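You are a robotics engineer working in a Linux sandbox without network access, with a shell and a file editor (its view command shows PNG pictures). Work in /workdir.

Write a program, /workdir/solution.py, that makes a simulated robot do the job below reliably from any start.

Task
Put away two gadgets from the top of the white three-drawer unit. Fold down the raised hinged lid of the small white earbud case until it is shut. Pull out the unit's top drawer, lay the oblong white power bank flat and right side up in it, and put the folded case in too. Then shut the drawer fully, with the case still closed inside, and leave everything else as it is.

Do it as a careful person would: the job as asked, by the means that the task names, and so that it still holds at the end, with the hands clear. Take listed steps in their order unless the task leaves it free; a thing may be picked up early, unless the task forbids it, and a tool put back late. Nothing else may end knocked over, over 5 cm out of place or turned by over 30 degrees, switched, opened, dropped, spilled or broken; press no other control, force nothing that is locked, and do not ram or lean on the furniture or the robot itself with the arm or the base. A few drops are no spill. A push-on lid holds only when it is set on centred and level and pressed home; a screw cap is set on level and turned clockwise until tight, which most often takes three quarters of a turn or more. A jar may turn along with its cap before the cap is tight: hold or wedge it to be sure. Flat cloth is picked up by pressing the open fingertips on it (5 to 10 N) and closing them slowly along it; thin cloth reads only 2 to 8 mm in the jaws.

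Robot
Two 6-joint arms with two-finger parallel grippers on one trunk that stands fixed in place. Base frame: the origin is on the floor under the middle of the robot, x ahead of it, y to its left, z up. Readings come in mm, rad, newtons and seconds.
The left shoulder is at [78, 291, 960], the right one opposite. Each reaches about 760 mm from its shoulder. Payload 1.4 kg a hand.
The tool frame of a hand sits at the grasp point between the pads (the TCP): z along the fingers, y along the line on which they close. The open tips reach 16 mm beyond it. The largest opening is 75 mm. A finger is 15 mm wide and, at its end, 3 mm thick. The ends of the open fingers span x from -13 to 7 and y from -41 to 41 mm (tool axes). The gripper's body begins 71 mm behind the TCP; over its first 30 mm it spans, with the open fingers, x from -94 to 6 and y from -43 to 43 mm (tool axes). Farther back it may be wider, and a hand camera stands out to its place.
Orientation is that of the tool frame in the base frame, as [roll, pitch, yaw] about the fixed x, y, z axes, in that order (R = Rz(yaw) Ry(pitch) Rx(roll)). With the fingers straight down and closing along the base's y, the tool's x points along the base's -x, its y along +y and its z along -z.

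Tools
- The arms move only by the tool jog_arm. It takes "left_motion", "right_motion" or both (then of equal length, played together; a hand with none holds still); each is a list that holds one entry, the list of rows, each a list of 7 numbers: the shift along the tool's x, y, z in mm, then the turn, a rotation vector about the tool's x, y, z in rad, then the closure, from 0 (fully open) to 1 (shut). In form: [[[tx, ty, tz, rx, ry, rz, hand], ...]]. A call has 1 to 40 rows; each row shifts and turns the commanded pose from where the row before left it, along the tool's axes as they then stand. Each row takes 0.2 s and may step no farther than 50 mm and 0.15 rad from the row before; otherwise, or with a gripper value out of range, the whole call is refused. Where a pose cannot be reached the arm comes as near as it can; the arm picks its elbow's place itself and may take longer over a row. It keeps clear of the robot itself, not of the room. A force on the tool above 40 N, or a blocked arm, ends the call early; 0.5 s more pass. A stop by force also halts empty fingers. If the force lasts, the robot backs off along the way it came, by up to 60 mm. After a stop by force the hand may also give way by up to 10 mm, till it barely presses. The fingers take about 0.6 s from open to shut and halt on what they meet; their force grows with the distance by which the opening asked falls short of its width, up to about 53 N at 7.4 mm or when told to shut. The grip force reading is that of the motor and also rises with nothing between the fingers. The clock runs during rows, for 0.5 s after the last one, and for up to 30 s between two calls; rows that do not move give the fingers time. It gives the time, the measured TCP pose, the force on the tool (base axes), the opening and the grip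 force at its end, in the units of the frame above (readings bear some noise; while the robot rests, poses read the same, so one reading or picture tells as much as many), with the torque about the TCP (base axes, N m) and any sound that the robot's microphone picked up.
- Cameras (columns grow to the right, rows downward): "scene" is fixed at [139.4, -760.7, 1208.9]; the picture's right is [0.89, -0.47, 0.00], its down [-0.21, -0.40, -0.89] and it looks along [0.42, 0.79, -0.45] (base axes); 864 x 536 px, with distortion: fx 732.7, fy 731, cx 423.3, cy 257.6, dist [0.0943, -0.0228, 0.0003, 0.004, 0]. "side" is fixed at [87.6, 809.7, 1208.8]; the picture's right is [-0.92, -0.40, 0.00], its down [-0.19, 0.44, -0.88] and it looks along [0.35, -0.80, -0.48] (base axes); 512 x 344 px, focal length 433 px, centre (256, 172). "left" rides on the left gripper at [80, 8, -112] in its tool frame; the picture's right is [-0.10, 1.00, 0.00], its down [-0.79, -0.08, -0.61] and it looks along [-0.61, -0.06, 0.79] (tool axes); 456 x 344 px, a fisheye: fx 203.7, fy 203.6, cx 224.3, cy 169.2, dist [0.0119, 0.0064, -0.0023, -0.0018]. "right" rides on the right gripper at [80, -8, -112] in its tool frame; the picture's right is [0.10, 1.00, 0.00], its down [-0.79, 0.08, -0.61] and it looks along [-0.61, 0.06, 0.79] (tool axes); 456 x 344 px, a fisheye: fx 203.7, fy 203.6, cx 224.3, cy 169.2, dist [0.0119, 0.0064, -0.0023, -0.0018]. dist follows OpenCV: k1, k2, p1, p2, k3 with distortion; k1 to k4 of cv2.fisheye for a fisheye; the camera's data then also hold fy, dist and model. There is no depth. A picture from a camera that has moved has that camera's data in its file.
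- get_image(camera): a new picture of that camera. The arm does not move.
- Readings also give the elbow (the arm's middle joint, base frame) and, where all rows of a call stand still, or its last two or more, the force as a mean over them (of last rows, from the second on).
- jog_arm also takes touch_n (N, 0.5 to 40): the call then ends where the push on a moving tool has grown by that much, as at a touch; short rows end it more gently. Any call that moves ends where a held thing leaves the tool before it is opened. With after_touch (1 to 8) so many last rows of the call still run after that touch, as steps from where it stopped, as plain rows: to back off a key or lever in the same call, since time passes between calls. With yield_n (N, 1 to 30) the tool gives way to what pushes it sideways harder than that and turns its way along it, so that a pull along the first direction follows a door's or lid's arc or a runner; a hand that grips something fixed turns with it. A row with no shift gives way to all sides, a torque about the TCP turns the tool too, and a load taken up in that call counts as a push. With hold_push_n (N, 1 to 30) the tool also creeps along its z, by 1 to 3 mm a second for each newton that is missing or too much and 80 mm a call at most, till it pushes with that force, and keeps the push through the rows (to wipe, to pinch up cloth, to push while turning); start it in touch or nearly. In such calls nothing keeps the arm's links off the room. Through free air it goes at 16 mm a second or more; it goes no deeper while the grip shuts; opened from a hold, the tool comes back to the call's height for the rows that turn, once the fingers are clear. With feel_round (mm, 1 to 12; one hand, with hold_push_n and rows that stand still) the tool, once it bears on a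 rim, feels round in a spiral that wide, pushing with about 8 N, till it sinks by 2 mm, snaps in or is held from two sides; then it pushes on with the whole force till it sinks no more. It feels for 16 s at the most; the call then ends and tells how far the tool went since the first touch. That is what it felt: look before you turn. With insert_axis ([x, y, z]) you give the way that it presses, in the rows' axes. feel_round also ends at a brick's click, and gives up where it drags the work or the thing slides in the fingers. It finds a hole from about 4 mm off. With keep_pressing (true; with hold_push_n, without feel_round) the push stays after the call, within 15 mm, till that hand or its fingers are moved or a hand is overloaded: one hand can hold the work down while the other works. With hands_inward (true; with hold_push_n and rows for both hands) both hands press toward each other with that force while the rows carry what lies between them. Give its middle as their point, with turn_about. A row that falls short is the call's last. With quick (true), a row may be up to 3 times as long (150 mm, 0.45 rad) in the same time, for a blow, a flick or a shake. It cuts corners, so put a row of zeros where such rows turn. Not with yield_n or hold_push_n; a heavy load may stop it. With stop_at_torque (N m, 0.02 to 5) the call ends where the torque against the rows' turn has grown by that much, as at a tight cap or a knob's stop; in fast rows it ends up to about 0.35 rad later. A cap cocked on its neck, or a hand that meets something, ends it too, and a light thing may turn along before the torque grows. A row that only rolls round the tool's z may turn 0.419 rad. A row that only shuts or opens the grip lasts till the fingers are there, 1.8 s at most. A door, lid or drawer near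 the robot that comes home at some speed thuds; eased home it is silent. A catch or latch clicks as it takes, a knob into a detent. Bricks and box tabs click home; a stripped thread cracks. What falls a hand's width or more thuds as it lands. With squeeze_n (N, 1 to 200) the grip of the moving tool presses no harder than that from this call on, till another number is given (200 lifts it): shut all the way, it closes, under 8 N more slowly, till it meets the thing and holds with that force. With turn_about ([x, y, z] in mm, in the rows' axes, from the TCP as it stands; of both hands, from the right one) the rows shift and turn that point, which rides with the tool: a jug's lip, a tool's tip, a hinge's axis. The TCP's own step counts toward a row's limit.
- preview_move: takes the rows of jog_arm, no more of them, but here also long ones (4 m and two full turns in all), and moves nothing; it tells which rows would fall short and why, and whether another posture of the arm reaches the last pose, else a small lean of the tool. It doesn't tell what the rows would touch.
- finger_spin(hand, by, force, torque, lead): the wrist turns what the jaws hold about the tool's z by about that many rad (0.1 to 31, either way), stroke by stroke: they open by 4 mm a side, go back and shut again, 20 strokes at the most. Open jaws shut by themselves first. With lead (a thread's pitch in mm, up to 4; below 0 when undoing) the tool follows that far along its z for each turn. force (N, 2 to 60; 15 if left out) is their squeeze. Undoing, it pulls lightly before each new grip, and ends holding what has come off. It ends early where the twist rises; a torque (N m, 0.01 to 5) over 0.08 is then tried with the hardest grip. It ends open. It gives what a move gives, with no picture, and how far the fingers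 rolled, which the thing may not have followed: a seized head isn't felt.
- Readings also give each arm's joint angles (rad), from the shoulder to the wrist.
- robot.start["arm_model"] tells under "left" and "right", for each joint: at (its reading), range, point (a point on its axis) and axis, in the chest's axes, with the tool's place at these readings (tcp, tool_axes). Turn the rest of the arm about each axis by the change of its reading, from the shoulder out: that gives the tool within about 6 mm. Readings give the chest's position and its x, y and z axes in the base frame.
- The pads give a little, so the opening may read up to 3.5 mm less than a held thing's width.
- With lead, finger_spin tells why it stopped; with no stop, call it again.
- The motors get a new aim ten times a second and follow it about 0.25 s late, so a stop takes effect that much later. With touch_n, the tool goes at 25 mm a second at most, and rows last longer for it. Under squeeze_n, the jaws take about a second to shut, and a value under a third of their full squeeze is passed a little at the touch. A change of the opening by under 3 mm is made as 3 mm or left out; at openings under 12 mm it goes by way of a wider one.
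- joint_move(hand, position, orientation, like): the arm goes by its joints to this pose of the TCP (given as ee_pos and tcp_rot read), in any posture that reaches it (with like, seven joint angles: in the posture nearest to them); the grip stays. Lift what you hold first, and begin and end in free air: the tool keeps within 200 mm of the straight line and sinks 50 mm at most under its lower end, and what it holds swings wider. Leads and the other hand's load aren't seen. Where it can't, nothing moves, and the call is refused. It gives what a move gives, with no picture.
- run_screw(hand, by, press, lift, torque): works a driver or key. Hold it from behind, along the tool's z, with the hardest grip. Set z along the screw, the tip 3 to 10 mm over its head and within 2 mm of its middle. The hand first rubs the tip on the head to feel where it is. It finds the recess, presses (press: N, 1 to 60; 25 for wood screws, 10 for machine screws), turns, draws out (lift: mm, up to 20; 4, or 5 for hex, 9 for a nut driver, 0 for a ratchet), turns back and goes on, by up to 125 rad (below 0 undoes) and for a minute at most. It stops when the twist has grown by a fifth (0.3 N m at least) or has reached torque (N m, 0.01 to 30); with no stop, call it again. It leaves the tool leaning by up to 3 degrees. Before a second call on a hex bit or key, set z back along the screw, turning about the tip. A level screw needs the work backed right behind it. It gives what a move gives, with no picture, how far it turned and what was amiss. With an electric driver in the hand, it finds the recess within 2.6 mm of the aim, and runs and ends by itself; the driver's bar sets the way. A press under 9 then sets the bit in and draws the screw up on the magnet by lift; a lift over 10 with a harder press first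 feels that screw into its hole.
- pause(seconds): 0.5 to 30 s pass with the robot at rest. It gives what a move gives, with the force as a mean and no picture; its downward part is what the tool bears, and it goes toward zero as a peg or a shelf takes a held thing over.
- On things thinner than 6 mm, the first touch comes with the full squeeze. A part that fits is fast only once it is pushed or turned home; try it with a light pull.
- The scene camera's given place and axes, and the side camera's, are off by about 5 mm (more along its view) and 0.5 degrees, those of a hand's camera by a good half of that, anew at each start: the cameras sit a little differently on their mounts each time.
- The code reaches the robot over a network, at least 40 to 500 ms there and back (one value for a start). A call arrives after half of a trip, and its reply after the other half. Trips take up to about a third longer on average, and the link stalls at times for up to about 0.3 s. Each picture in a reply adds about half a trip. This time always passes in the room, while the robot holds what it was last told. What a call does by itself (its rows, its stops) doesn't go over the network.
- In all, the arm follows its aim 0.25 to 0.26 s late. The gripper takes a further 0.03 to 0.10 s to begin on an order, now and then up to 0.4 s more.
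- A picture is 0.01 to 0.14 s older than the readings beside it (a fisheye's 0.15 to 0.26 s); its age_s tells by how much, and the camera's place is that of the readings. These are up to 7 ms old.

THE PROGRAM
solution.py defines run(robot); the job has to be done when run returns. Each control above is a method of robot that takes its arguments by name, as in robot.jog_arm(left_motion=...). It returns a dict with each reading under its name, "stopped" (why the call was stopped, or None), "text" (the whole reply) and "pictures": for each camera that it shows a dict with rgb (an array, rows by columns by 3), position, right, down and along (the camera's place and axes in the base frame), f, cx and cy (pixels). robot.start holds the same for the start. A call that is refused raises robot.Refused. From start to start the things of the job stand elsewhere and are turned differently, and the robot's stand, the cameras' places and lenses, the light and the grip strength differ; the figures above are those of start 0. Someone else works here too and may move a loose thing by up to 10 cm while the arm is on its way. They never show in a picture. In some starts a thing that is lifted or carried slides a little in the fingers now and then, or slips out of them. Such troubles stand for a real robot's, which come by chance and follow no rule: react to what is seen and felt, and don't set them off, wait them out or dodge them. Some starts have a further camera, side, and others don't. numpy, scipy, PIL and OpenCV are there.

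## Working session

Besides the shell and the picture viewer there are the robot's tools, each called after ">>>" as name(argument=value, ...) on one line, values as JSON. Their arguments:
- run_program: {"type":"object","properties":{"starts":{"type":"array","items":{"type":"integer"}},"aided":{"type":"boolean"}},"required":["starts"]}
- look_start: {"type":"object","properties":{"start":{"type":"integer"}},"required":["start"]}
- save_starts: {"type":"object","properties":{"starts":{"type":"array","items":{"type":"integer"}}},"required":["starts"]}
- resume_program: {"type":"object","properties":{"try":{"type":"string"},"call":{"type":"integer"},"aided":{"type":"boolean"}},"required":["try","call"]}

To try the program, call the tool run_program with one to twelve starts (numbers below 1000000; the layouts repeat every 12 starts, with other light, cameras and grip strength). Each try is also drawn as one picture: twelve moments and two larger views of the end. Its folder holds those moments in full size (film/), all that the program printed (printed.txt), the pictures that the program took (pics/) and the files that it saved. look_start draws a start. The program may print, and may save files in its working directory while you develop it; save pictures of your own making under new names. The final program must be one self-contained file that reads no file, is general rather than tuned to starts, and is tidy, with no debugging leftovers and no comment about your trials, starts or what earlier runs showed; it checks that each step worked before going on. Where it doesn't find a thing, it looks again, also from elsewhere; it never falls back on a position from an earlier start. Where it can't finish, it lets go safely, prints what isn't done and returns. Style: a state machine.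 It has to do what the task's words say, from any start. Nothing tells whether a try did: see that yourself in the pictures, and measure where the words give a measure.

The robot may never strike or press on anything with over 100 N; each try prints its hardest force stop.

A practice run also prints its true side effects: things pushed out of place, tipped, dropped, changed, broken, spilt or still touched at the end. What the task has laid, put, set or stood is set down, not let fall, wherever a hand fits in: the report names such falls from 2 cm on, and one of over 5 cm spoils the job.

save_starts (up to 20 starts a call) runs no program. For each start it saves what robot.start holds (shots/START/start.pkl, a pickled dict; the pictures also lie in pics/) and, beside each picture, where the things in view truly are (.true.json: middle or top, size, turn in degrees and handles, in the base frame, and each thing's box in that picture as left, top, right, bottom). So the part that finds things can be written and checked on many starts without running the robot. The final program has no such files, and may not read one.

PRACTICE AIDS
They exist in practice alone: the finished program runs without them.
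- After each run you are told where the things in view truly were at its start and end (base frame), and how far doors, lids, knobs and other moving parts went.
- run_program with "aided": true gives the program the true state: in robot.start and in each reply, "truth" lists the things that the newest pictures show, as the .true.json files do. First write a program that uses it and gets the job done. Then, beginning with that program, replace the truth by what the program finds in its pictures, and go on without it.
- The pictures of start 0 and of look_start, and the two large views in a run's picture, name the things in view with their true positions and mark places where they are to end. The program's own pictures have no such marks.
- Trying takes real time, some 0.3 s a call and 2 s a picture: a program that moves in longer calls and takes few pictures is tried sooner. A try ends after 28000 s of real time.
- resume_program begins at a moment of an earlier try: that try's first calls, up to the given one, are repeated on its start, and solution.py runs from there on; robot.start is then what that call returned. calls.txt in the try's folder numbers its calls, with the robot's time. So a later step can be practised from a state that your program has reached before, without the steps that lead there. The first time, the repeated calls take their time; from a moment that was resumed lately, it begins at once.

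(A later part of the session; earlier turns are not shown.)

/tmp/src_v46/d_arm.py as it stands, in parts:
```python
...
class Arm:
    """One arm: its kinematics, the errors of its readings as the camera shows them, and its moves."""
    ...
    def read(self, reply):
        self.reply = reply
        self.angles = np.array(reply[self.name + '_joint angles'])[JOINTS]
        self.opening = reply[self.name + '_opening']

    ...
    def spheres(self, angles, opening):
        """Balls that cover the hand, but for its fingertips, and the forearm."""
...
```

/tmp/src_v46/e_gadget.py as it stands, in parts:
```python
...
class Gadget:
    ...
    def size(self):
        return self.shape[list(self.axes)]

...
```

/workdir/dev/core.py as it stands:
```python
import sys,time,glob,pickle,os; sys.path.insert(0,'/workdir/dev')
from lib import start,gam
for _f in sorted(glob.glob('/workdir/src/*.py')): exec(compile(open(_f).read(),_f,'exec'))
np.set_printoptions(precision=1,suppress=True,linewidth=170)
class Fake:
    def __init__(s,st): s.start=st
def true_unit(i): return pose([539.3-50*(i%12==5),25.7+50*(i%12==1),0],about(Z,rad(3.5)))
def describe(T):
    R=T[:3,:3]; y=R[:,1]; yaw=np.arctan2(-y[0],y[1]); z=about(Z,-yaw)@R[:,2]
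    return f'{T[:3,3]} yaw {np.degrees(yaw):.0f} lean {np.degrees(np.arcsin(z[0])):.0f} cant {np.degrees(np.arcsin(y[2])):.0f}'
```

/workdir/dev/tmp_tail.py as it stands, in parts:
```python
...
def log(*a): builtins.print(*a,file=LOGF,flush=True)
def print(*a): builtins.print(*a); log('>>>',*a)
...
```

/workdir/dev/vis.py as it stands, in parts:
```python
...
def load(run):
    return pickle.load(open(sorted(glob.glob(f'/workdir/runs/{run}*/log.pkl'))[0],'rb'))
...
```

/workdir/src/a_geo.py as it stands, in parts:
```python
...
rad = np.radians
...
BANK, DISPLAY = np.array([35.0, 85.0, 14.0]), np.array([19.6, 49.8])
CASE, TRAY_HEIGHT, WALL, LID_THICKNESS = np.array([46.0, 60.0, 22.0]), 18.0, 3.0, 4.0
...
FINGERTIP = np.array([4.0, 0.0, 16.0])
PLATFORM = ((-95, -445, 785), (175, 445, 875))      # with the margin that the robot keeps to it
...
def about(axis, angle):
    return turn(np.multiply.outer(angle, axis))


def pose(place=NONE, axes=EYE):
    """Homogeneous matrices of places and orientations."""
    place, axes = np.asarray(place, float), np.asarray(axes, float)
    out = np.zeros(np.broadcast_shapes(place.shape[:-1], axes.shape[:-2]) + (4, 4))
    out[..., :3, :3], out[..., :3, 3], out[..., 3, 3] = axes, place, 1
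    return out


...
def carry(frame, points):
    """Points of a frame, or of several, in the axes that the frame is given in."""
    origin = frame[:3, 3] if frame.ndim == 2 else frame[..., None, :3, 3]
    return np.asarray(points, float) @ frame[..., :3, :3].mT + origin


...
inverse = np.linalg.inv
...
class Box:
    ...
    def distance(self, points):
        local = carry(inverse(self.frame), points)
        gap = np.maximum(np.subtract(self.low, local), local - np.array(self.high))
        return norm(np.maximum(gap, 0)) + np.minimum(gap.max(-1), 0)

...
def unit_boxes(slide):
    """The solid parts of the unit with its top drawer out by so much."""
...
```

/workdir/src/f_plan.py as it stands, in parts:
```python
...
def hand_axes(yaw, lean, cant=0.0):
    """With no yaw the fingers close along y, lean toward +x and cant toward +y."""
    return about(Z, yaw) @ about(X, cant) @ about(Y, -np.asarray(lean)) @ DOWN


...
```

>>> run_program(starts=[2,3,13,17,6,7], aided=true)

```text
start 2: the program ran to its end; ended at 790 s after 350 calls; force stops 0; side effects: none; picture: runs/048_start2/film.png
truly, at the start (base frame, mm): earbud case lid middle [619.0, -40.0, 741.0], turned to 100.0 degrees (shut 0.0, open 100.0); white unit top drawer middle [625.0, 31.0, 531.0], slid to 12.0 (shut 0.0, open 240.0); white power bank middle [600.0, 80.0, 707.0], turned -90.0 degrees; white unit top drawer top [688.0, 35.0, 464.0], turned -87.0 degrees; earbud case middle [590.0, -40.0, 709.0], turned -90.0 degrees; microphone arm lower link middle [671.0, -211.0, 990.0], turned to -0.0 degrees (shut -10.0, open 25.0); microphone cable middle [362.0, -268.0, 1264.0]; microphone arm swivel middle [665.0, -209.0, 788.0], turned to 0.0 degrees (shut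 -50.0, open 35.0)
truly, at the end (base frame, mm): earbud case lid middle [676.0, -48.0, 485.0], turned to -0.0 degrees (shut 0.0, open 100.0); white unit top drawer middle [637.0, 32.0, 531.0], slid to -0.0 (shut 0.0, open 240.0); white power bank middle [676.0, 137.0, 471.0], turned -115.0 degrees; white unit top drawer top [700.0, 36.0, 464.0], turned -87.0 degrees; earbud case middle [676.0, -48.0, 473.0], turned 54.0 degrees; microphone cable middle [362.0, -268.0, 1264.0]; microphone arm lower link middle [671.0, -211.0, 990.0], turned to -0.0 degrees (shut -10.0, open 25.0); microphone arm swivel middle [665.0, -209.0, 788.0], turned to 0.0 degrees (shut -50.0, open 35.0); headphone plug middle [734.0, -426.0, 765.0], turned -88.0 degrees
truly, parts that move: earbud case lid turns from 0 (shut) to 100 (open) degrees: 100 at the start, -0 to 100 on the way, -0 at the end; white unit top drawer slides from 0 (shut) to 240 (open) mm: 12 at the start, -0 to 237.3 on the way, -0 at the end; microphone arm lower link turns from -10 (shut) to 25 (open) degrees: -0 at the start, -0 to -0 on the way, -0 at the end; microphone arm swivel turns from -50 (shut) to 35 (open) degrees: 0 at the start, 0 to 0 on the way, 0 at the end; audio interface monitor knob turns from 0 (shut) to 270 (open) degrees: 180 at the start, 180 to 180 on the way, 180 at the end; audio interface gain knob turns from 0 (shut) to 270 (open) degrees: 0 at the start, 0 to 0 on the way, 0 at the end; white unit middle drawer slides from 0 (shut) to 240 (open) mm: 0 at the start, 0 to 0 on the way, 0 at the end; white unit bottom drawer slides from 0 (shut) to 240 (open) mm: 0 at the start, 0 to 0 on the way, 0 at the end
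PICK: the power bank is not where it was
LAY: the power bank has slipped out of the fingers
LAY: the earbud case has slipped out of the fingers

start 3: the program ran to its end; ended at 848 s after 266 calls; force stops 0; side effects: power bank was dropped, not set down; white power bank was let fall 26 cm into its place; picture: runs/048_start3/film.png
truly, at the start (base frame, mm): earbud case lid middle [619.0, -40.0, 741.0], turned to 100.0 degrees (shut 0.0, open 100.0); white unit top drawer middle [625.0, 31.0, 531.0], slid to 12.0 (shut 0.0, open 240.0); white power bank middle [600.0, 80.0, 707.0], turned -90.0 degrees; white unit top drawer top [688.0, 35.0, 464.0], turned -87.0 degrees; earbud case middle [590.0, -40.0, 709.0], turned -90.0 degrees; microphone arm lower link middle [671.0, -211.0, 990.0], turned to -0.0 degrees (shut -10.0, open 25.0); microphone cable middle [362.0, -268.0, 1264.0]; microphone arm swivel middle [665.0, -209.0, 788.0], turned to 0.0 degrees (shut -50.0, open 35.0); white gaming headset middle [735.0, -99.0, 783.0], turned -90.0 degrees
truly, at the end (base frame, mm): earbud case lid middle [590.0, -39.0, 721.0], turned to -0.0 degrees (shut 0.0, open 100.0); white unit top drawer middle [405.0, 18.0, 531.0], slid to 232.7 (shut 0.0, open 240.0); white power bank middle [352.0, -85.0, 471.0], turned -71.0 degrees; white unit top drawer top [468.0, 22.0, 464.0], turned -87.0 degrees; earbud case middle [590.0, -39.0, 709.0], turned -89.0 degrees; microphone cable middle [362.0, -268.0, 1264.0]; microphone arm swivel middle [665.0, -209.0, 788.0], turned to 0.0 degrees (shut -50.0, open 35.0); microphone arm lower link middle [671.0, -211.0, 990.0], turned to -0.0 degrees (shut -10.0, open 25.0); headphone plug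 middle [734.0, -426.0, 765.0], turned -88.0 degrees
truly, parts that move: earbud case lid turns from 0 (shut) to 100 (open) degrees: 100 at the start, -0 to 100 on the way, -0 at the end; white unit top drawer slides from 0 (shut) to 240 (open) mm: 12 at the start, 12 to 232.7 on the way, 232.7 at the end; microphone arm lower link turns from -10 (shut) to 25 (open) degrees: -0 at the start, -0 to -0 on the way, -0 at the end; microphone arm swivel turns from -50 (shut) to 35 (open) degrees: 0 at the start, 0 to 0 on the way, 0 at the end; audio interface monitor knob turns from 0 (shut) to 270 (open) degrees: 180 at the start, 180 to 180 on the way, 180 at the end; audio interface gain knob turns from 0 (shut) to 270 (open) degrees: 0 at the start, 0 to 0 on the way, 0 at the end; white unit middle drawer slides from 0 (shut) to 240 (open) mm: 0 at the start, 0 to 0 on the way, 0 at the end; white unit bottom drawer slides from 0 (shut) to 240 (open) mm: 0 at the start, 0 to 0 on the way, 0 at the end
LAY: the power bank has slipped out of the fingers
Not done: laying the power bank in the drawer, laying the earbud case in the drawer, shutting the drawer fully.

start 13: the program ran to its end; ended at 902 s after 369 calls; force stops 1, the hardest at 40 N; side effects: none; picture: runs/048_start13/film.png
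truly, at the start (base frame, mm): earbud case lid middle [619.0, 10.0, 741.0], turned to 100.0 degrees (shut 0.0, open 100.0); white unit top drawer middle [625.0, 81.0, 531.0], slid to 12.0 (shut 0.0, open 240.0); white power bank middle [600.0, 130.0, 707.0], turned -90.0 degrees; white unit top drawer top [688.0, 85.0, 464.0], turned -87.0 degrees; earbud case middle [590.0, 10.0, 709.0], turned -90.0 degrees; microphone cable middle [362.0, -218.0, 1264.0]; microphone arm lower link middle [671.0, -161.0, 990.0], turned to -0.0 degrees (shut -10.0, open 25.0); microphone arm swivel middle [665.0, -159.0, 788.0], turned to 0.0 degrees (shut -50.0, open 35.0)
truly, at the end (base frame, mm): earbud case lid middle [647.0, 139.0, 485.0], turned to -0.0 degrees (shut 0.0, open 100.0); white unit top drawer middle [637.0, 82.0, 531.0], slid to -0.0 (shut 0.0, open 240.0); white power bank middle [654.0, 6.0, 471.0], turned -89.0 degrees; white unit top drawer top [700.0, 86.0, 464.0], turned -87.0 degrees; earbud case middle [647.0, 139.0, 473.0], turned -14.0 degrees; microphone cable middle [362.0, -218.0, 1264.0]; microphone arm swivel middle [665.0, -159.0, 788.0], turned to 0.0 degrees (shut -50.0, open 35.0); microphone arm lower link middle [671.0, -161.0, 990.0], turned to -0.0 degrees (shut -10.0, open 25.0); headphone plug middle [734.0, -376.0, 765.0], turned -88.0 degrees
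truly, parts that move: earbud case lid turns from 0 (shut) to 100 (open) degrees: 100 at the start, -0 to 100 on the way, -0 at the end; white unit top drawer slides from 0 (shut) to 240 (open) mm: 12 at the start, -0 to 231.7 on the way, -0 at the end; microphone arm lower link turns from -10 (shut) to 25 (open) degrees: -0 at the start, -0 to -0 on the way, -0 at the end; microphone arm swivel turns from -50 (shut) to 35 (open) degrees: 0 at the start, 0 to 0 on the way, 0 at the end; audio interface monitor knob turns from 0 (shut) to 270 (open) degrees: 180 at the start, 180 to 180 on the way, 180 at the end; audio interface gain knob turns from 0 (shut) to 270 (open) degrees: 0 at the start, 0 to 0 on the way, 0 at the end; white unit middle drawer slides from 0 (shut) to 240 (open) mm: 0 at the start, 0 to 0 on the way, 0 at the end; white unit bottom drawer slides from 0 (shut) to 240 (open) mm: 0 at the start, 0 to 0 on the way, 0 at the end
LAY: the power bank has slipped out of the fingers
DRAW_NEAR: the left arm was stopped: stopped in row 4 (left hand): the arm was blocked; the commanded pose is now the measured one
DRAW_NEAR: the left arm was stopped: stopped in row 3 (left hand): the arm was blocked; the commanded pose is now the measured one
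RECOVER: the left arm was stopped: stopped in row 3 (left hand): the arm was blocked; the commanded pose is now the measured one
LAY: the earbud case has slipped out of the fingers
DRAW_NEAR: the left arm was stopped: stopped in row 4 (left hand): the force on the tool passed its limit at 40 N (the readings are from after the stop); the commanded pose is now the measured one

start 17: the program ran to its end; ended at 1032 s after 378 calls; force stops 0; side effects: none; picture: runs/048_start17/film.png
truly, at the start (base frame, mm): earbud case lid middle [569.0, -40.0, 741.0], turned to 100.0 degrees (shut 0.0, open 100.0); white unit top drawer middle [575.0, 31.0, 531.0], slid to 12.0 (shut 0.0, open 240.0); white power bank middle [550.0, 80.0, 707.0], turned -90.0 degrees; white unit top drawer top [638.0, 35.0, 464.0], turned -87.0 degrees; earbud case middle [540.0, -40.0, 709.0], turned -90.0 degrees; microphone arm swivel middle [615.0, -209.0, 788.0], turned to 0.0 degrees (shut -50.0, open 35.0); microphone arm lower link middle [626.0, -210.0, 990.0], turned to 1.4 degrees (shut -10.0, open 25.0); white gaming headset middle [685.0, -99.0, 783.0], turned -90.0 degrees; microphone cable to the interface middle [722.0, -243.0, 758.0]; headphone plug middle [684.0, -426.0, 765.0], turned -88.0 degrees
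truly, at the end (base frame, mm): earbud case lid middle [605.0, -80.0, 485.0], turned to -0.0 degrees (shut 0.0, open 100.0); white unit top drawer middle [587.0, 32.0, 531.0], slid to -0.0 (shut 0.0, open 240.0); white power bank middle [621.0, 82.0, 471.0], turned -122.0 degrees; white unit top drawer top [650.0, 36.0, 464.0], turned -87.0 degrees; earbud case middle [605.0, -80.0, 473.0], turned -173.0 degrees; microphone arm swivel middle [615.0, -209.0, 788.0], turned to 0.0 degrees (shut -50.0, open 35.0); microphone arm lower link middle [626.0, -210.0, 990.0], turned to 1.4 degrees (shut -10.0, open 25.0); headphone plug middle [684.0, -426.0, 765.0], turned -88.0 degrees; audio interface monitor knob middle [734.0, -406.0, 797.0], turned to 180.0 degrees (shut 0.0, open 270.0); microphone cable to the interface middle [722.0, -243.0, 758.0]
truly, parts that move: earbud case lid turns from 0 (shut) to 100 (open) degrees: 100 at the start, -0 to 100 on the way, -0 at the end; white unit top drawer slides from 0 (shut) to 240 (open) mm: 12 at the start, -0 to 231.8 on the way, -0 at the end; microphone arm swivel turns from -50 (shut) to 35 (open) degrees: 0 at the start, 0 to 0 on the way, 0 at the end; microphone arm lower link turns from -10 (shut) to 25 (open) degrees: 1.4 at the start, 1.4 to 1.4 on the way, 1.4 at the end; audio interface monitor knob turns from 0 (shut) to 270 (open) degrees: 180 at the start, 180 to 180 on the way, 180 at the end; audio interface gain knob turns from 0 (shut) to 270 (open) degrees: 0 at the start, 0 to 0 on the way, 0 at the end; white unit middle drawer slides from 0 (shut) to 240 (open) mm: 0 at the start, 0 to 0 on the way, 0 at the end; audio interface mono key slides from 0 (shut) to 2 (open) mm: -0 at the start,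 -0 to -0 on the way, -0 at the end
PICK: the power bank is not where it was
LAY: the power bank has slipped out of the fingers
LAY: the earbud case has slipped out of the fingers
DRAW_NEAR: the earbud case is not where it was

start 6: the program ran to its end; ended at 783 s after 284 calls; force stops 0; side effects: none; picture: runs/048_start6/film.png
truly, at the start (base frame, mm): earbud case lid middle [619.0, -40.0, 741.0], turned to 100.0 degrees (shut 0.0, open 100.0); white unit top drawer middle [625.0, 31.0, 531.0], slid to 12.0 (shut 0.0, open 240.0); white power bank middle [600.0, 80.0, 707.0], turned -90.0 degrees; white unit top drawer top [688.0, 35.0, 464.0], turned -87.0 degrees; earbud case middle [590.0, -40.0, 709.0], turned -90.0 degrees; microphone arm lower link middle [671.0, -211.0, 990.0], turned to -0.0 degrees (shut -10.0, open 25.0); microphone arm swivel middle [665.0, -209.0, 788.0], turned to 0.0 degrees (shut -50.0, open 35.0); white gaming headset middle [735.0, -99.0, 783.0], turned -90.0 degrees; microphone cable to the interface middle [772.0, -243.0, 758.0]
truly, at the end (base frame, mm): white unit top drawer middle [637.0, 32.0, 531.0], slid to -0.0 (shut 0.0, open 240.0); white power bank middle [655.0, 154.0, 471.0], turned -100.0 degrees; white unit top drawer top [700.0, 36.0, 464.0], turned -87.0 degrees; earbud case middle [596.0, 158.0, 478.0], turned -161.0 degrees; microphone arm swivel middle [665.0, -209.0, 788.0], turned to 0.0 degrees (shut -50.0, open 35.0); microphone arm lower link middle [671.0, -211.0, 990.0], turned to -0.0 degrees (shut -10.0, open 25.0); headphone plug middle [734.0, -426.0, 765.0], turned -88.0 degrees
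truly, parts that move: earbud case lid turns from 0 (shut) to 100 (open) degrees: 100 at the start, -0 to 100 on the way, -0 at the end; white unit top drawer slides from 0 (shut) to 240 (open) mm: 12 at the start, -0 to 230.5 on the way, -0 at the end; microphone arm lower link turns from -10 (shut) to 25 (open) degrees: -0 at the start, -0 to -0 on the way, -0 at the end; microphone arm swivel turns from -50 (shut) to 35 (open) degrees: 0 at the start, 0 to 0 on the way, 0 at the end; audio interface mute key slides from 0 (shut) to 2 (open) mm: -0 at the start, -0 to -0 on the way, -0 at the end; audio interface monitor knob turns from 0 (shut) to 270 (open) degrees: 180 at the start, 180 to 180 on the way, 180 at the end; audio interface gain knob turns from 0 (shut) to 270 (open) degrees: 0 at the start, 0 to 0 on the way, 0 at the end; white unit middle drawer slides from 0 (shut) to 240 (open) mm: 0 at the start, 0 to 0 on the way, 0 at the end
PICK: the power bank is not where it was
LAY: the power bank has slipped out of the fingers
LAY: the earbud case has slipped out of the fingers
Not done: laying the earbud case down. It has fallen into the drawer where no hand fits in.

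start 7: the program ran to its end; ended at 609 s after 264 calls; force stops 0; side effects: none; picture: runs/048_start7/film.png
truly, at the start (base frame, mm): earbud case lid middle [619.0, -40.0, 741.0], turned to 100.0 degrees (shut 0.0, open 100.0); white unit top drawer middle [625.0, 31.0, 531.0], slid to 12.0 (shut 0.0, open 240.0); white power bank middle [600.0, 80.0, 707.0], turned -90.0 degrees; white unit top drawer top [688.0, 35.0, 464.0], turned -87.0 degrees; earbud case middle [590.0, -40.0, 709.0], turned -90.0 degrees; microphone cable middle [362.0, -268.0, 1264.0]; microphone arm lower link middle [671.0, -211.0, 990.0], turned to -0.0 degrees (shut -10.0, open 25.0); microphone arm swivel middle [665.0, -209.0, 788.0], turned to 0.0 degrees (shut -50.0, open 35.0)
truly, at the end (base frame, mm): white unit top drawer middle [637.0, 32.0, 531.0], slid to -0.0 (shut 0.0, open 240.0); white power bank middle [651.0, -67.0, 471.0], turned -86.0 degrees; white unit top drawer top [700.0, 36.0, 464.0], turned -87.0 degrees; microphone cable middle [362.0, -268.0, 1264.0]; microphone arm swivel middle [665.0, -209.0, 788.0], turned to 0.0 degrees (shut -50.0, open 35.0); microphone arm lower link middle [671.0, -211.0, 990.0], turned to -0.0 degrees (shut -10.0, open 25.0); headphone plug middle [734.0, -426.0, 765.0], turned -88.0 degrees
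truly, parts that move: earbud case lid turns from 0 (shut) to 100 (open) degrees: 100 at the start, -0 to 100 on the way, -0 at the end; white unit top drawer slides from 0 (shut) to 240 (open) mm: 12 at the start, -0 to 230.7 on the way, -0 at the end; microphone arm lower link turns from -10 (shut) to 25 (open) degrees: -0 at the start, -0 to -0 on the way, -0 at the end; microphone arm swivel turns from -50 (shut) to 35 (open) degrees: 0 at the start, 0 to 0 on the way, 0 at the end; audio interface monitor knob turns from 0 (shut) to 270 (open) degrees: 180 at the start, 180 to 180 on the way, 180 at the end; audio interface gain knob turns from 0 (shut) to 270 (open) degrees: 0 at the start, 0 to 0 on the way, 0 at the end; white unit middle drawer slides from 0 (shut) to 240 (open) mm: 0 at the start, 0 to 0 on the way, 0 at the end; white unit bottom drawer slides from 0 (shut) to 240 (open) mm: 0 at the start, 0 to 0 on the way, 0 at the end
LAY: the power bank has slipped out of the fingers
LAY: the earbud case has slipped out of the fingers
Not done: laying the earbud case down. It has fallen into the drawer where no hand fits in.
```

```bash
cd /workdir && for s in 3 13; do echo == $s; sed -n '/INJECT/,$p' runs/048_start$s/log.txt | grep -E "INJECT|drag|entered|!!|OPEN_WIDER|seen bank|seen case|UNSEEN|plan (left|right).*->" | sed 's/the commanded pose.*//; s/  */ /g' | awk -v s=$s '{ if (s==3 && $0 ~ /case/) next; print }' | cut -c1-150 | head -$((s==3?24:52)); done
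```

```text
== 3
INJECT drop power bank [-153.9 -115.9 738.7]
 !! 72 152.3 thud None
 UNSEEN bank 0/0 [ 75.6 25.4 700.1] 2 0 true [-156.4 -98.6 464. ] 14 0 
 seen bank 27/4 [-156.3 -99.1 463.5] 13 0 true [-156.4 -98.6 464. ] 14 0 
OPEN_WIDER #86 t=169.0
 plan left [-208.7 10. 649.4] yaw -90 lean 0 cant 0 -> [-241.5 10. 649.4] yaw -90 lean 0 cant 0 235.0
 entered #95 t=194.5 miss [ 0.1 -0.2 -0.3] F [-2.6, 3.3, 2.9] op 25.3 q3 1.54
 seen bank 26/3 [-183.5 -99.3 463.6] 14 0 true [-182.5 -99. 464. ] 14 0 
 plan left [-115.3 -72. 482. ] yaw -76 lean 35 cant -0 -> [-92.1 2.7 482.4] yaw -60 lean 35 cant 0
 plan left [-95.9 -72.2 482. ] yaw -70 lean 35 cant -0 -> [-92.1 2.7 482.4] yaw -60 lean 35 cant 0
 plan left [-135.1 -72.8 482.5] yaw -76 lean 30 cant -0 -> [-91.7 -18.1 482.9] yaw -60 lean 30 cant 0
 plan left [-76.2 -46.5 481.4] yaw -70 lean 40 cant -0 -> [-127.6 -96.3 481.8] yaw -75 lean 40 cant 0
 plan left [-95.5 -46.2 481.4] yaw -76 lean 40 cant -0 -> [-127.6 -116.3 481.8] yaw -75 lean 40 cant 0
 plan left [-76.2 -71.5 481.4] yaw -70 lean 40 cant -0 -> [-138.6 -116.1 481.8] yaw -90 lean 40 cant 0
 plan left [-76.9 -21.8 481.4] yaw -64 lean 40 cant 0 -> [-115.6 -96.3 481.8] yaw -75 lean 40 cant 0
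 plan left [-115.3 -47. 482. ] yaw -76 lean 35 cant -0 -> [-138.6 -116.9 482.4] yaw -90 lean 35 cant 0
 plan left [-95.5 -21.2 481.4] yaw -76 lean 40 cant -0 -> [-115.6 -96.3 481.8] yaw -75 lean 40 cant 0
 plan left [-76.9 3.2 481.4] yaw -64 lean 40 cant 0 -> [-115.6 -96.3 481.8] yaw -75 lean 40 cant 0
 plan left [-134.4 -75.6 481.4] yaw -104 lean 40 cant -0 -> [-92.5 -16.7 481.8] yaw -60 lean 40 cant 0
 plan left [-123.7 -83.5 482.5] yaw -61 lean 30 cant 0 -> [-85.3 -29.1 482.9] yaw -60 lean 30 cant 0
 plan left [-115.2 -75.5 481.4] yaw -98 lean 40 cant -0 -> [-92.5 3.3 481.8] yaw -60 lean 40 cant 0
 plan left [-104.4 -82.9 482. ] yaw -55 lean 35 cant 0 -> [-126.6 -9.7 482.4] yaw -90 lean 35 cant 0
 plan left [-146.8 -64.4 480.7] yaw -110 lean 45 cant -0 -> [ -99.2 -105.1 481.1] yaw -60 lean 45 cant 0
 drag left [-187.8 -66.5 484.7] yaw -105 lean 50 cant -10 way [48.9 24.3 0. ] end [-154.4 -79.8] -32
== 13
INJECT drop power bank [-169.6 -19.6 741.3]
 !! 72 158.1 thud None
 UNSEEN bank 0/0 [ 87. 69.1 699.8] -77 0 true [-175. -9.3 464. ] 14 0 
 seen bank 23/9 [-174.8 -9.9 463.5] 14 0 true [-175. -9.3 464. ] 14 0 
 seen case 49/0 [ 45. -68.8 700.8] -6 0 true [ 44.8 -67.8 700. ] -4 0 -0.0
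OPEN_WIDER #86 t=176.1
 plan left [-220.9 10. 649.4] yaw -90 lean 0 cant 0 -> [-241.5 10. 649.4] yaw -90 lean 0 cant 0 235.0
 entered #96 t=204.3 miss [ 0.3 -1.8 -0.4] F [-3.4, 3.1, 3.9] op 23.8 q3 1.85
 seen bank 25/4 [-191.4 -10. 463.4] 14 0 true [-191. -9.3 464. ] 14 0 
 seen case 48/3 [ 44.9 -68.8 700.8] -5 0 true [ 44.8 -67.8 700. ] -4 0 -0.0
 plan left [-135.6 -0.8 482.9] yaw -76 lean 15 cant 0 -> [-127.8 -80.8 483.5] yaw -90 lean 15 cant 0
 drag left [-192.9 -6.3 485.3] yaw -105 lean 40 cant -20 way [55.6 10. 0. ] end [-135.8 0. ] 14
 seen bank 21/0 [-193.1 -13.1 463.8] 15 0 true [-191. -9.3 464. ] 14 0 
 entered #119 t=259.2 miss [ 1.8 -1.5 1.4] F [-3.5, 0.1, 2.1] op 0.0 q3 1.27
 UNSEEN bank 0/0 [-116.9 30.4 464.3] -91 0 true [-189.2 -12.4 464. ] 16 0 
 seen bank 26/9 [-190. -12.4 463.5] 16 0 true [-189.2 -12.4 464. ] 16 0 
 seen case 48/1 [ 44.7 -69.4 700.9] -5 0 true [ 44.8 -67.8 700. ] -4 0 -0.0
 plan left [-135.5 -0.8 483. ] yaw -74 lean 15 cant -0 -> [-127.8 -80.8 483.5] yaw -90 lean 15 cant 0
 drag left [-191.4 -9.2 485.4] yaw -105 lean 40 cant -20 way [54.2 12.4 0. ] end [-135.8 0. ] 16
 seen bank 22/1 [-191.6 -15.9 463.8] 16 0 true [-189.2 -12.4 464. ] 16 0 
 entered #136 t=317.2 miss [0.1 0.1 0.3] F [-2.7, -0.1, 4.0] op 0.0 q3 1.24
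 !! 139 325.4 None stopped in row 4 (left hand): the arm was blocked; 
 seen bank 27/0 [-185.6 -12.7 463.6] 17 0 true [-185.2 -12.6 464. ] 16 0 
 seen case 47/0 [ 44.7 -69.8 700.9] -5 0 true [ 44.8 -67.8 700. ] -4 0 -0.0
 plan left [-135.3 -0.8 483.1] yaw -73 lean 15 cant -0 -> [-127.6 -80.8 483.5] yaw -90 lean 15 cant 0
 plan left [-115.9 1.2 482.8] yaw -73 lean 25 cant -0 -> [-127.6 -98.7 483.2] yaw -90 lean 25 cant 0
 drag left [-189.1 -6.4 484.8] yaw -105 lean 50 cant -10 way [70. 12.7 0. ] end [-115.6 0. ] 17
 seen bank 19/0 [-187.2 -15.6 463.9] 16 0 true [-185.2 -12.6 464. ] 16 0 
 entered #156 t=380.1 miss [ 1.3 0. -1.8] F [-0.7, 0.5, 2.8] op 0.0 q3 1.46
 UNSEEN bank 0/0 [-86.5 29. 463.8] -89 0 true [-186.2 -12.6 464. ] 16 0 
 seen bank 24/9 [-187. -12.7 463.6] 15 0 true [-186.2 -12.6 464. ] 16 0 
 seen case 47/0 [ 44.8 -69.2 700.9] -5 0 true [ 44.8 -67.8 700. ] -4 0 -0.0
 plan left [-135.2 -0.8 483.1] yaw -75 lean 15 cant -0 -> [-127.4 -80.8 483.5] yaw -90 lean 15 cant 0
 plan left [-115.8 1.2 482.8] yaw -75 lean 25 cant -0 -> [-127.4 -98.7 483.2] yaw -90 lean 25 cant 0
 drag left [-190.6 -6.2 484.8] yaw -105 lean 50 cant -10 way [71.6 12.7 0. ] end [-115.4 0. ] 15
 seen bank 18/0 [-189.7 -15.5 463.7] 15 0 true [-186.2 -12.6 464. ] 16 0 
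 entered #173 t=445.9 miss [ 1. -1. -1.3] F [0.3, 1.9, 4.0] op 0.0 q3 1.48
 !! 175 452.7 None stopped in row 3 (left hand): the arm was blocked; 
 !! 178 456.4 None stopped in row 3 (left hand): the arm was blocked; 
 seen bank 24/1 [-188.2 -12.3 463.4] 14 0 true [-188.2 -12.5 464. ] 14 0 
 seen case 48/4 [ 44.7 -68.9 700.8] -5 0 true [ 44.8 -67.8 700. ] -4 0 -0.0
 plan left [-135. -0.8 482.9] yaw -76 lean 15 cant 0 -> [-127.2 -80.8 483.5] yaw -90 lean 15 cant 0
 drag left [-184.6 -4.2 484.9] yaw 75 lean -20 cant 10 way [53. 12.3 0. ] end [-135.2 0. ] 14
 seen bank 25/1 [-189.1 -13.2 463.2] 14 0 true [-188.2 -12.5 464. ] 14 0 
 entered #195 t=507.4 miss [ 0.5 -1. 0.3] F [-1.7, 2.0, 3.4] op 0.0 q3 1.39
 seen bank 52/5 [-141.3 -9.6 463.5] 16 0 true [-141. -10.3 464. ] 16 0 
 seen case 50/1 [ 44.9 -68.1 700.9] -6 0 true [ 44.8 -67.8 700. ] -4 0 -0.0
 plan left [-141. -10.3 483. ] yaw -74 lean 15 cant -0 -> [-127.2 -80.8 483.5] yaw -90 lean 15 cant 0
 seen bank 26/2 [-141.8 -14.4 463.2] 15 0 true [-141. -10.3 464. ] 16 0 
 seen bank 21/0 [-143. -14.9 463.4] 15 0 true [-141. -10.3 464. ] 16 0 
 entered #215 t=555.1 miss [2.1 0.5 0.3] F [-2.9, 3.4, 5.7] op 62.9 q3 1.30
 seen bank 39/0 [-121.6 -76.7 463.2] 0 0 true [-121. -75.7 464. ] 0 0 
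```

```bash
cd /workdir && echo == 3; sed -n '/INJECT/,$p' runs/048_start3/log.txt | grep -E " drag |entered|!!|seen bank" | sed 's/the commanded pose.*//; s/  */ /g' | cut -c1-130 | tail -n +6 | grep -v entered | awk '/drag/{print last; print} {last=$0}' | head -20; for s in 2 17 6 7; do echo == $s;  sed -n '/INJECT/,$p' runs/048_start$s/log.txt | grep -E " drag |seen (bank|case)" | sed 's/  */ /g' | awk '/drag/{d=$0; getline; a=$0; getline; print d; print "   " a; print "   " $0}' | sed 's/seen.*true/true/' | cut -c1-110; done; echo == 13;  sed -n '/INJECT drop earbud/,$p' runs/048_start13/log.txt | grep -E " drag |seen case|!!" | sed 's/  */ /g; s/seen.*true/true/' | cut -c1-110 | head
```

```text
== 3
 seen bank 24/6 [-184.9 -98.6 463.6] 13 0 true [-184.5 -98.8 464. ] 14 0 
 drag left [-189.1 -65.7 484.7] yaw -105 lean 50 cant -10 way [50.3 23.6 0. ] end [-154.4 -79.7] -32
 seen bank 28/6 [-186.5 -100.6 463.1] 15 0 true [-186.5 -98.7 464. ] 16 0 
 drag left [-186.2 -66.6 484.2] yaw -105 lean 50 cant -10 way [51.8 25.6 0. ] end [-154.4 -80.3] -31
 seen bank 22/2 [-188.5 -98.6 463.6] 14 0 true [-188.5 -98.6 464. ] 16 0 
 drag left [-187.5 -64.6 484.8] yaw -105 lean 50 cant -10 way [53.7 23.6 0. ] end [-154.6 -79.8] -32
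 seen bank 19/3 [-190.2 -99.1 463.8] 13 0 true [-190.5 -98.5 464. ] 16 0 
 drag left [-189. -65. 484.9] yaw -105 lean 50 cant -10 way [55.3 24.1 0. ] end [-154.7 -79.7] -33
 seen bank 20/6 [-190.5 -99.2 463.6] 13 0 true [-191.5 -99.4 464. ] 16 0 
 drag left [-189.4 -65.1 484.8] yaw -105 lean 50 cant -10 way [55.5 24.2 0. ] end [-154.9 -79.7] -33
 seen bank 21/5 [-190.9 -99.1 463.6] 14 0 true [-191.5 -99.4 464. ] 16 0 
 drag left [-189.8 -65.1 484.7] yaw -105 lean 50 cant -10 way [55.7 24.1 0. ] end [-155. -79.8] -32
 seen bank 23/9 [-191.6 -99.1 463.5] 13 0 true [-192.5 -99.4 464. ] 16 0 
 drag left [-190.4 -65. 484.6] yaw -105 lean 50 cant -10 way [56.2 24.1 0. ] end [-155.3 -79.7] -33
 seen bank 22/5 [-192.3 -99.1 463.6] 13 0 true [-193.5 -99.3 464. ] 16 0 
 drag left [-191.1 -65. 484.8] yaw -105 lean 50 cant -10 way [56.7 24.1 0. ] end [-155.5 -79.6] -33
== 2
 drag right [-174.7 111.9 492.9] yaw 90 lean 50 cant 10 way [ 48.4 -115.9 0. ] end [-136.6 -25. ] 76
    true [-184.9 90.5 464. ] 76 0 -0.0
    true [-92. 102.9 464. ] -28 0 
== 17
 drag left [-175.8 -129.5 485.9] yaw -90 lean 40 cant -10 way [41.7 85.9 0. ] end [-135.2 0. ] -2
    true [-176.7 -85.3 464. ] -2 0 
    true [-150.8 -6.7 464. ] 10 0 
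 drag left [ -2.1 115.9 493.7] yaw 30 lean 50 cant -10 way [ -55.8 -140.8 -0. ] end [-75.3 -50. ] -44
    true [-85.5 61.4 464. ] -30 0 
    true [-23.5 92.7 472. ] -46 13 -0.0
 drag left [-15.4 104.2 494.8] yaw 45 lean 40 cant -20 way [ -55.1 -140.5 -0. ] end [-75.4 -50. ] -42
    true [-96.4 48. 464. ] -36 0 
    true [-97.9 -42. 464. ] -50 0 -0.0
== 6
== 7
== 13
 !! 252 625.1 thud None
 true [-179.4 1. 464. ] 60 0 -0.0
 drag left [-185.9 -8. 494.1] yaw 75 lean -20 cant 10 way [65.3 48.5 -0. ] end [-114.8 50. ] 60
 true [-179.4 1. 464. ] 60 0 -0.0
 !! 278 705.8 None stopped in row 4 (left hand): the force on the tool passed its limit at 40 N (the readings 
 true [-124.1 36.7 464. ] 62 0 -0.0
 true [-124.1 36.7 464. ] 62 0 -0.0
 true [-124.1 36.7 464. ] 62 0 -0.0
 true [-117.9 56.4 464. ] 72 0 -0.0
```

```bash
cd /workdir && cat > /tmp/rd.py <<'EOF'
exec(open('/workdir/dev/core.py').read())
def show(run,calls,slide):
    L=pickle.load(open(f'/workdir/runs/{run}/log.pkl','rb')); st=L['start']; a=Arm(Fake(st),'left'); a.base=inverse(L['U'])
    V=L['views']
    for c in calls:
        v=[x for x in V if x['call']<=c and x['cam']=='left'][-1]
        a.read(L['log'][v['call']-1][2]); corr=v['pose']@inverse(v['mount'])@inverse(a.pose)
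        n,k,r=L['log'][c-1]; a.read(r); T=corr@a.pose
        cen,radii=a.spheres(a.angles,0.0); cen=carry(corr,cen); B=unit_boxes(slide)+[Box(*PLATFORM,a.base)]
        D=np.array([b.distance(cen)-radii for b in B]); o=np.argsort(D.min(0))[:2]
        print(c,len(k.get('left_motion',[[]])[0]),carry(T,FINGERTIP),'F',r['left_force'],[(int(s),int(D[:,s].argmin()),round(D[:,s].min())) for s in o],np.round(a.angles,2).tolist(),(r.get('stopped') or '')[30:50])
show('048_start13',[119,120,121,136,137,138,139,173,174,175,195,196,197,277,278],232)
print()
import re
cs=[int(m) for m in re.findall(r'entered #(\d+)',open('/workdir/runs/048_start3/log.txt').read())][-1]
show('048_start3',[cs,cs+1,cs+2],233)
EOF
python3 /tmp/rd.py
```

```text
Traceback (most recent call last):
  File "/tmp/rd.py", line 12, in <module>
    show('048_start13',[119,120,121,136,137,138,139,173,174,175,195,196,197,277,278],232)
    ~~~~^^^^^^^^^^^^^^^^^^^^^^^^^^^^^^^^^^^^^^^^^^^^^^^^^^^^^^^^^^^^^^^^^^^^^^^^^^^^^^^^^
  File "/tmp/rd.py", line 7, in show
    a.read(L['log'][v['call']-1][2]); corr=v['pose']@inverse(v['mount'])@inverse(a.pose)
    ~~~~~~^^^^^^^^^^^^^^^^^^^^^^^^^^
  File "/workdir/src/d_arm.py", line 39, in read
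    self.angles = np.array(reply[self.name + '_joint angles'])[JOINTS]
                           ~~~~~^^^^^^^^^^^^^^^^^^^^^^^^^^^^^
KeyError: 'left_joint angles'
```

```bash
cd /workdir && sed -i "s/L\['log'\]\[v\['call'\]-1\]/L['log'][v['call']-2]/" /tmp/rd.py && python3 /tmp/rd.py 2>&1 | cut -c1-170
```

```text
119 13 [-198.   -15.   485.6] F [-3.5, 0.1, 2.1] [(10, 2, 20), (9, 2, 21)] [0.47, 1.64, 1.27, 0.3, 0.76, -1.18] 
120 22 [-149.9   -6.7  484.1] F [7.9, -0.8, -8.6] [(17, 0, -1), (18, 0, 26)] [0.4, 1.78, 0.9, 0.62, 0.77, -1.27] 
121 5 [-173.     4.1  497.8] F [4.0, 0.1, -7.1] [(17, 0, 3), (0, 6, 25)] [0.4, 1.7, 1.04, 0.62, 0.76, -1.27] 
136 15 [-197.7  -16.5  484.8] F [-2.7, -0.1, 4.0] [(10, 2, 22), (9, 2, 23)] [0.48, 1.65, 1.24, 0.34, 0.76, -1.19] 
137 21 [-149.2   -5.2  482.8] F [3.9, -0.1, -4.0] [(17, 0, 1), (18, 0, 23)] [0.4, 1.8, 0.85, 0.66, 0.77, -1.3] 
138 5 [-171.9    3.9  497. ] F [-1.3, 1.3, -2.6] [(17, 0, 3), (0, 6, 26)] [0.4, 1.71, 1.01, 0.65, 0.77, -1.3] 
139 17 [-186.3    9.5  525.5] F [-4.2, 0.2, 2.1] [(17, 0, -1), (0, 6, 22)] [0.4, 1.6, 1.15, 0.68, 0.77, -1.3] the arm was blocked;
173 13 [-196.5  -16.6  482.2] F [0.3, 1.9, 4.0] [(9, 2, 8), (10, 2, 11)] [0.42, 1.61, 1.48, -0.06, 0.64, -1.21] 
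174 24 [-134.4   -7.5  479.5] F [3.5, 0.0, -4.9] [(17, 0, 6), (0, 3, 12)] [0.32, 1.75, 1.06, 0.35, 0.62, -1.36] 
175 5 [-137.5   -8.   483.7] F [-0.3, -0.1, 0.4] [(17, 0, 4), (0, 3, 16)] [0.32, 1.73, 1.08, 0.35, 0.62, -1.36] the arm was blocked;
195 12 [-189.5  -12.4  483.3] F [-1.7, 2.0, 3.4] [(16, 2, 13), (0, 2, 22)] [0.41, 1.63, 1.39, 0.2, 1.15, 1.82] 
196 21 [-139.6   -8.3  484.8] F [4.5, -0.8, -3.6] [(17, 0, 10), (18, 0, 38)] [0.33, 1.72, 1.1, 0.42, 1.13, 1.73] 
197 5 [-151.8   -4.3  501.1] F [2.2, -0.8, -5.3] [(17, 0, 6), (18, 0, 47)] [0.33, 1.64, 1.22, 0.41, 1.13, 1.74] 
277 5 [-155.    25.   507.4] F [5.4, 0.4, -11.0] [(17, 0, 4), (15, 6, 33)] [0.26, 1.63, 1.24, 0.47, 1.12, 1.66] 
278 17 [-167.1   27.4  531.5] F [-1.0, 0.2, 1.4] [(17, 0, 1), (15, 6, 32)] [0.26, 1.54, 1.36, 0.48, 1.12, 1.66] the force on the too

255 13 [-198.7  -78.5  482.2] F [-2.5, 2.7, 4.2] [(9, 2, 5), (10, 2, 6)] [0.66, 1.7, 1.22, -0.16, 0.74, -0.82] 
256 22 [-147.4  -58.3  481.1] F [3.1, -1.7, -4.6] [(17, 0, 11), (0, 3, 16)] [0.56, 1.79, 0.94, 0.13, 0.7, -0.97] 
257 5 [-148.7  -56.6  503. ] F [3.5, -2.2, -4.0] [(17, 0, 8), (0, 3, 38)] [0.55, 1.69, 1.07, 0.11, 0.7, -0.97] 
```

```bash
cd /workdir && cat > dev/t_drags.py <<'EOF'
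exec(open('/workdir/dev/core.py').read())
import re
num=r'-?\d+\.?\d*'
def vec(s): return np.array([float(x) for x in re.findall(num,s)])
rows=Counter()
for f in sorted(glob.glob(f'/workdir/runs/{sys.argv[1]}_start*/log.txt')):
    L=open(f).read().split('\n')
    for i,l in enumerate(L):
        m=re.match(r'  drag (\w+) \[(.*?)\] yaw (\S+) lean (\S+) cant (\S+) way \[(.*?)\]',l)
        if not m or vec(m[2])[2]>600: continue
        j=next(k for k in range(i,len(L)) if 'true [' in L[k]); name=L[j].split()[1]
        e=next((k for k in range(j,len(L)) if L[k].startswith('SURVEY')),None)
        if e is None or not any('entered' in x for x in L[i:e]): continue
        k=next(k for k in range(e,len(L)) if 'true [' in L[k] and L[k].split()[1]==name)
        a,b=(vec(L[q].split('true')[1]) for q in (j,k)); way=vec(m[6])
        T=pose(vec(m[2]),hand_axes(*rad([float(m[3]),float(m[4]),float(m[5])])))
        loc=carry(inverse(pose(a[:3],about(Z,rad(a[3])))),carry(T,FINGERTIP)); size=BANK if name=='bank' else CASE
        top=(np.abs(loc[:2])<size[:2]/2).all()
        rows[(top,int(float(m[4])),int(float(m[5])),name,round(float((b[:3]-a[:3])@way/(way@way))*4)/4)]+=1
for r,n in sorted(rows.items()): print('top ' if r[0] else 'hook',r[1:],n)
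EOF
python3 dev/t_drags.py '0*'
```

```text
Traceback (most recent call last):
  File "/workdir/dev/t_drags.py", line 11, in <module>
    j=next(k for k in range(i,len(L)) if 'true [' in L[k]); name=L[j].split()[1]
StopIteration
```

```bash
cd /workdir && sed -i "s/        j=next(k for k in range(i,len(L)) if 'true \[' in L\[k\]); name/        if not any('true [' in x for x in L[i:]): continue\n        j=next(k for k in range(i,len(L)) if 'true [' in L[k]); name/; s/        k=next(k for k in range(e,len(L)) if 'true \[' in L\[k\] and L\[k\].split()\[1\]==name)/        k=next((k for k in range(e,len(L)) if 'true [' in L[k] and L[k].split()[1]==name),None)\n        if k is None: continue/" dev/t_drags.py && python3 dev/t_drags.py '0*'
```

```text
hook (-10, -30, 'case', 0.75) 2
hook (-10, -15, 'case', 0.5) 1
hook (-10, 15, 'bank', 0.25) 1
hook (-10, 15, 'bank', 0.5) 3
hook (0, -30, 'bank', 0.75) 1
hook (0, -30, 'case', 0.5) 1
hook (0, -15, 'case', 0.75) 1
hook (0, 15, 'case', 0.75) 1
hook (20, 0, 'case', 0.75) 1
hook (30, -15, 'case', 0.25) 1
hook (30, 30, 'case', 1.0) 1
hook (40, -15, 'bank', 0.75) 1
hook (40, -10, 'bank', 0.75) 1
hook (50, 10, 'case', 1.0) 1
top  (-20, 0, 'bank', 0.75) 1
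top  (-20, 10, 'bank', 0.75) 1
top  (-20, 10, 'case', 0.75) 1
top  (10, 15, 'case', 0.75) 2
top  (20, 0, 'case', 0.75) 1
top  (40, -20, 'bank', 0.0) 2
top  (40, -20, 'case', 1.0) 1
top  (40, 15, 'bank', 0.5) 1
top  (50, -10, 'bank', 0.0) 11
```

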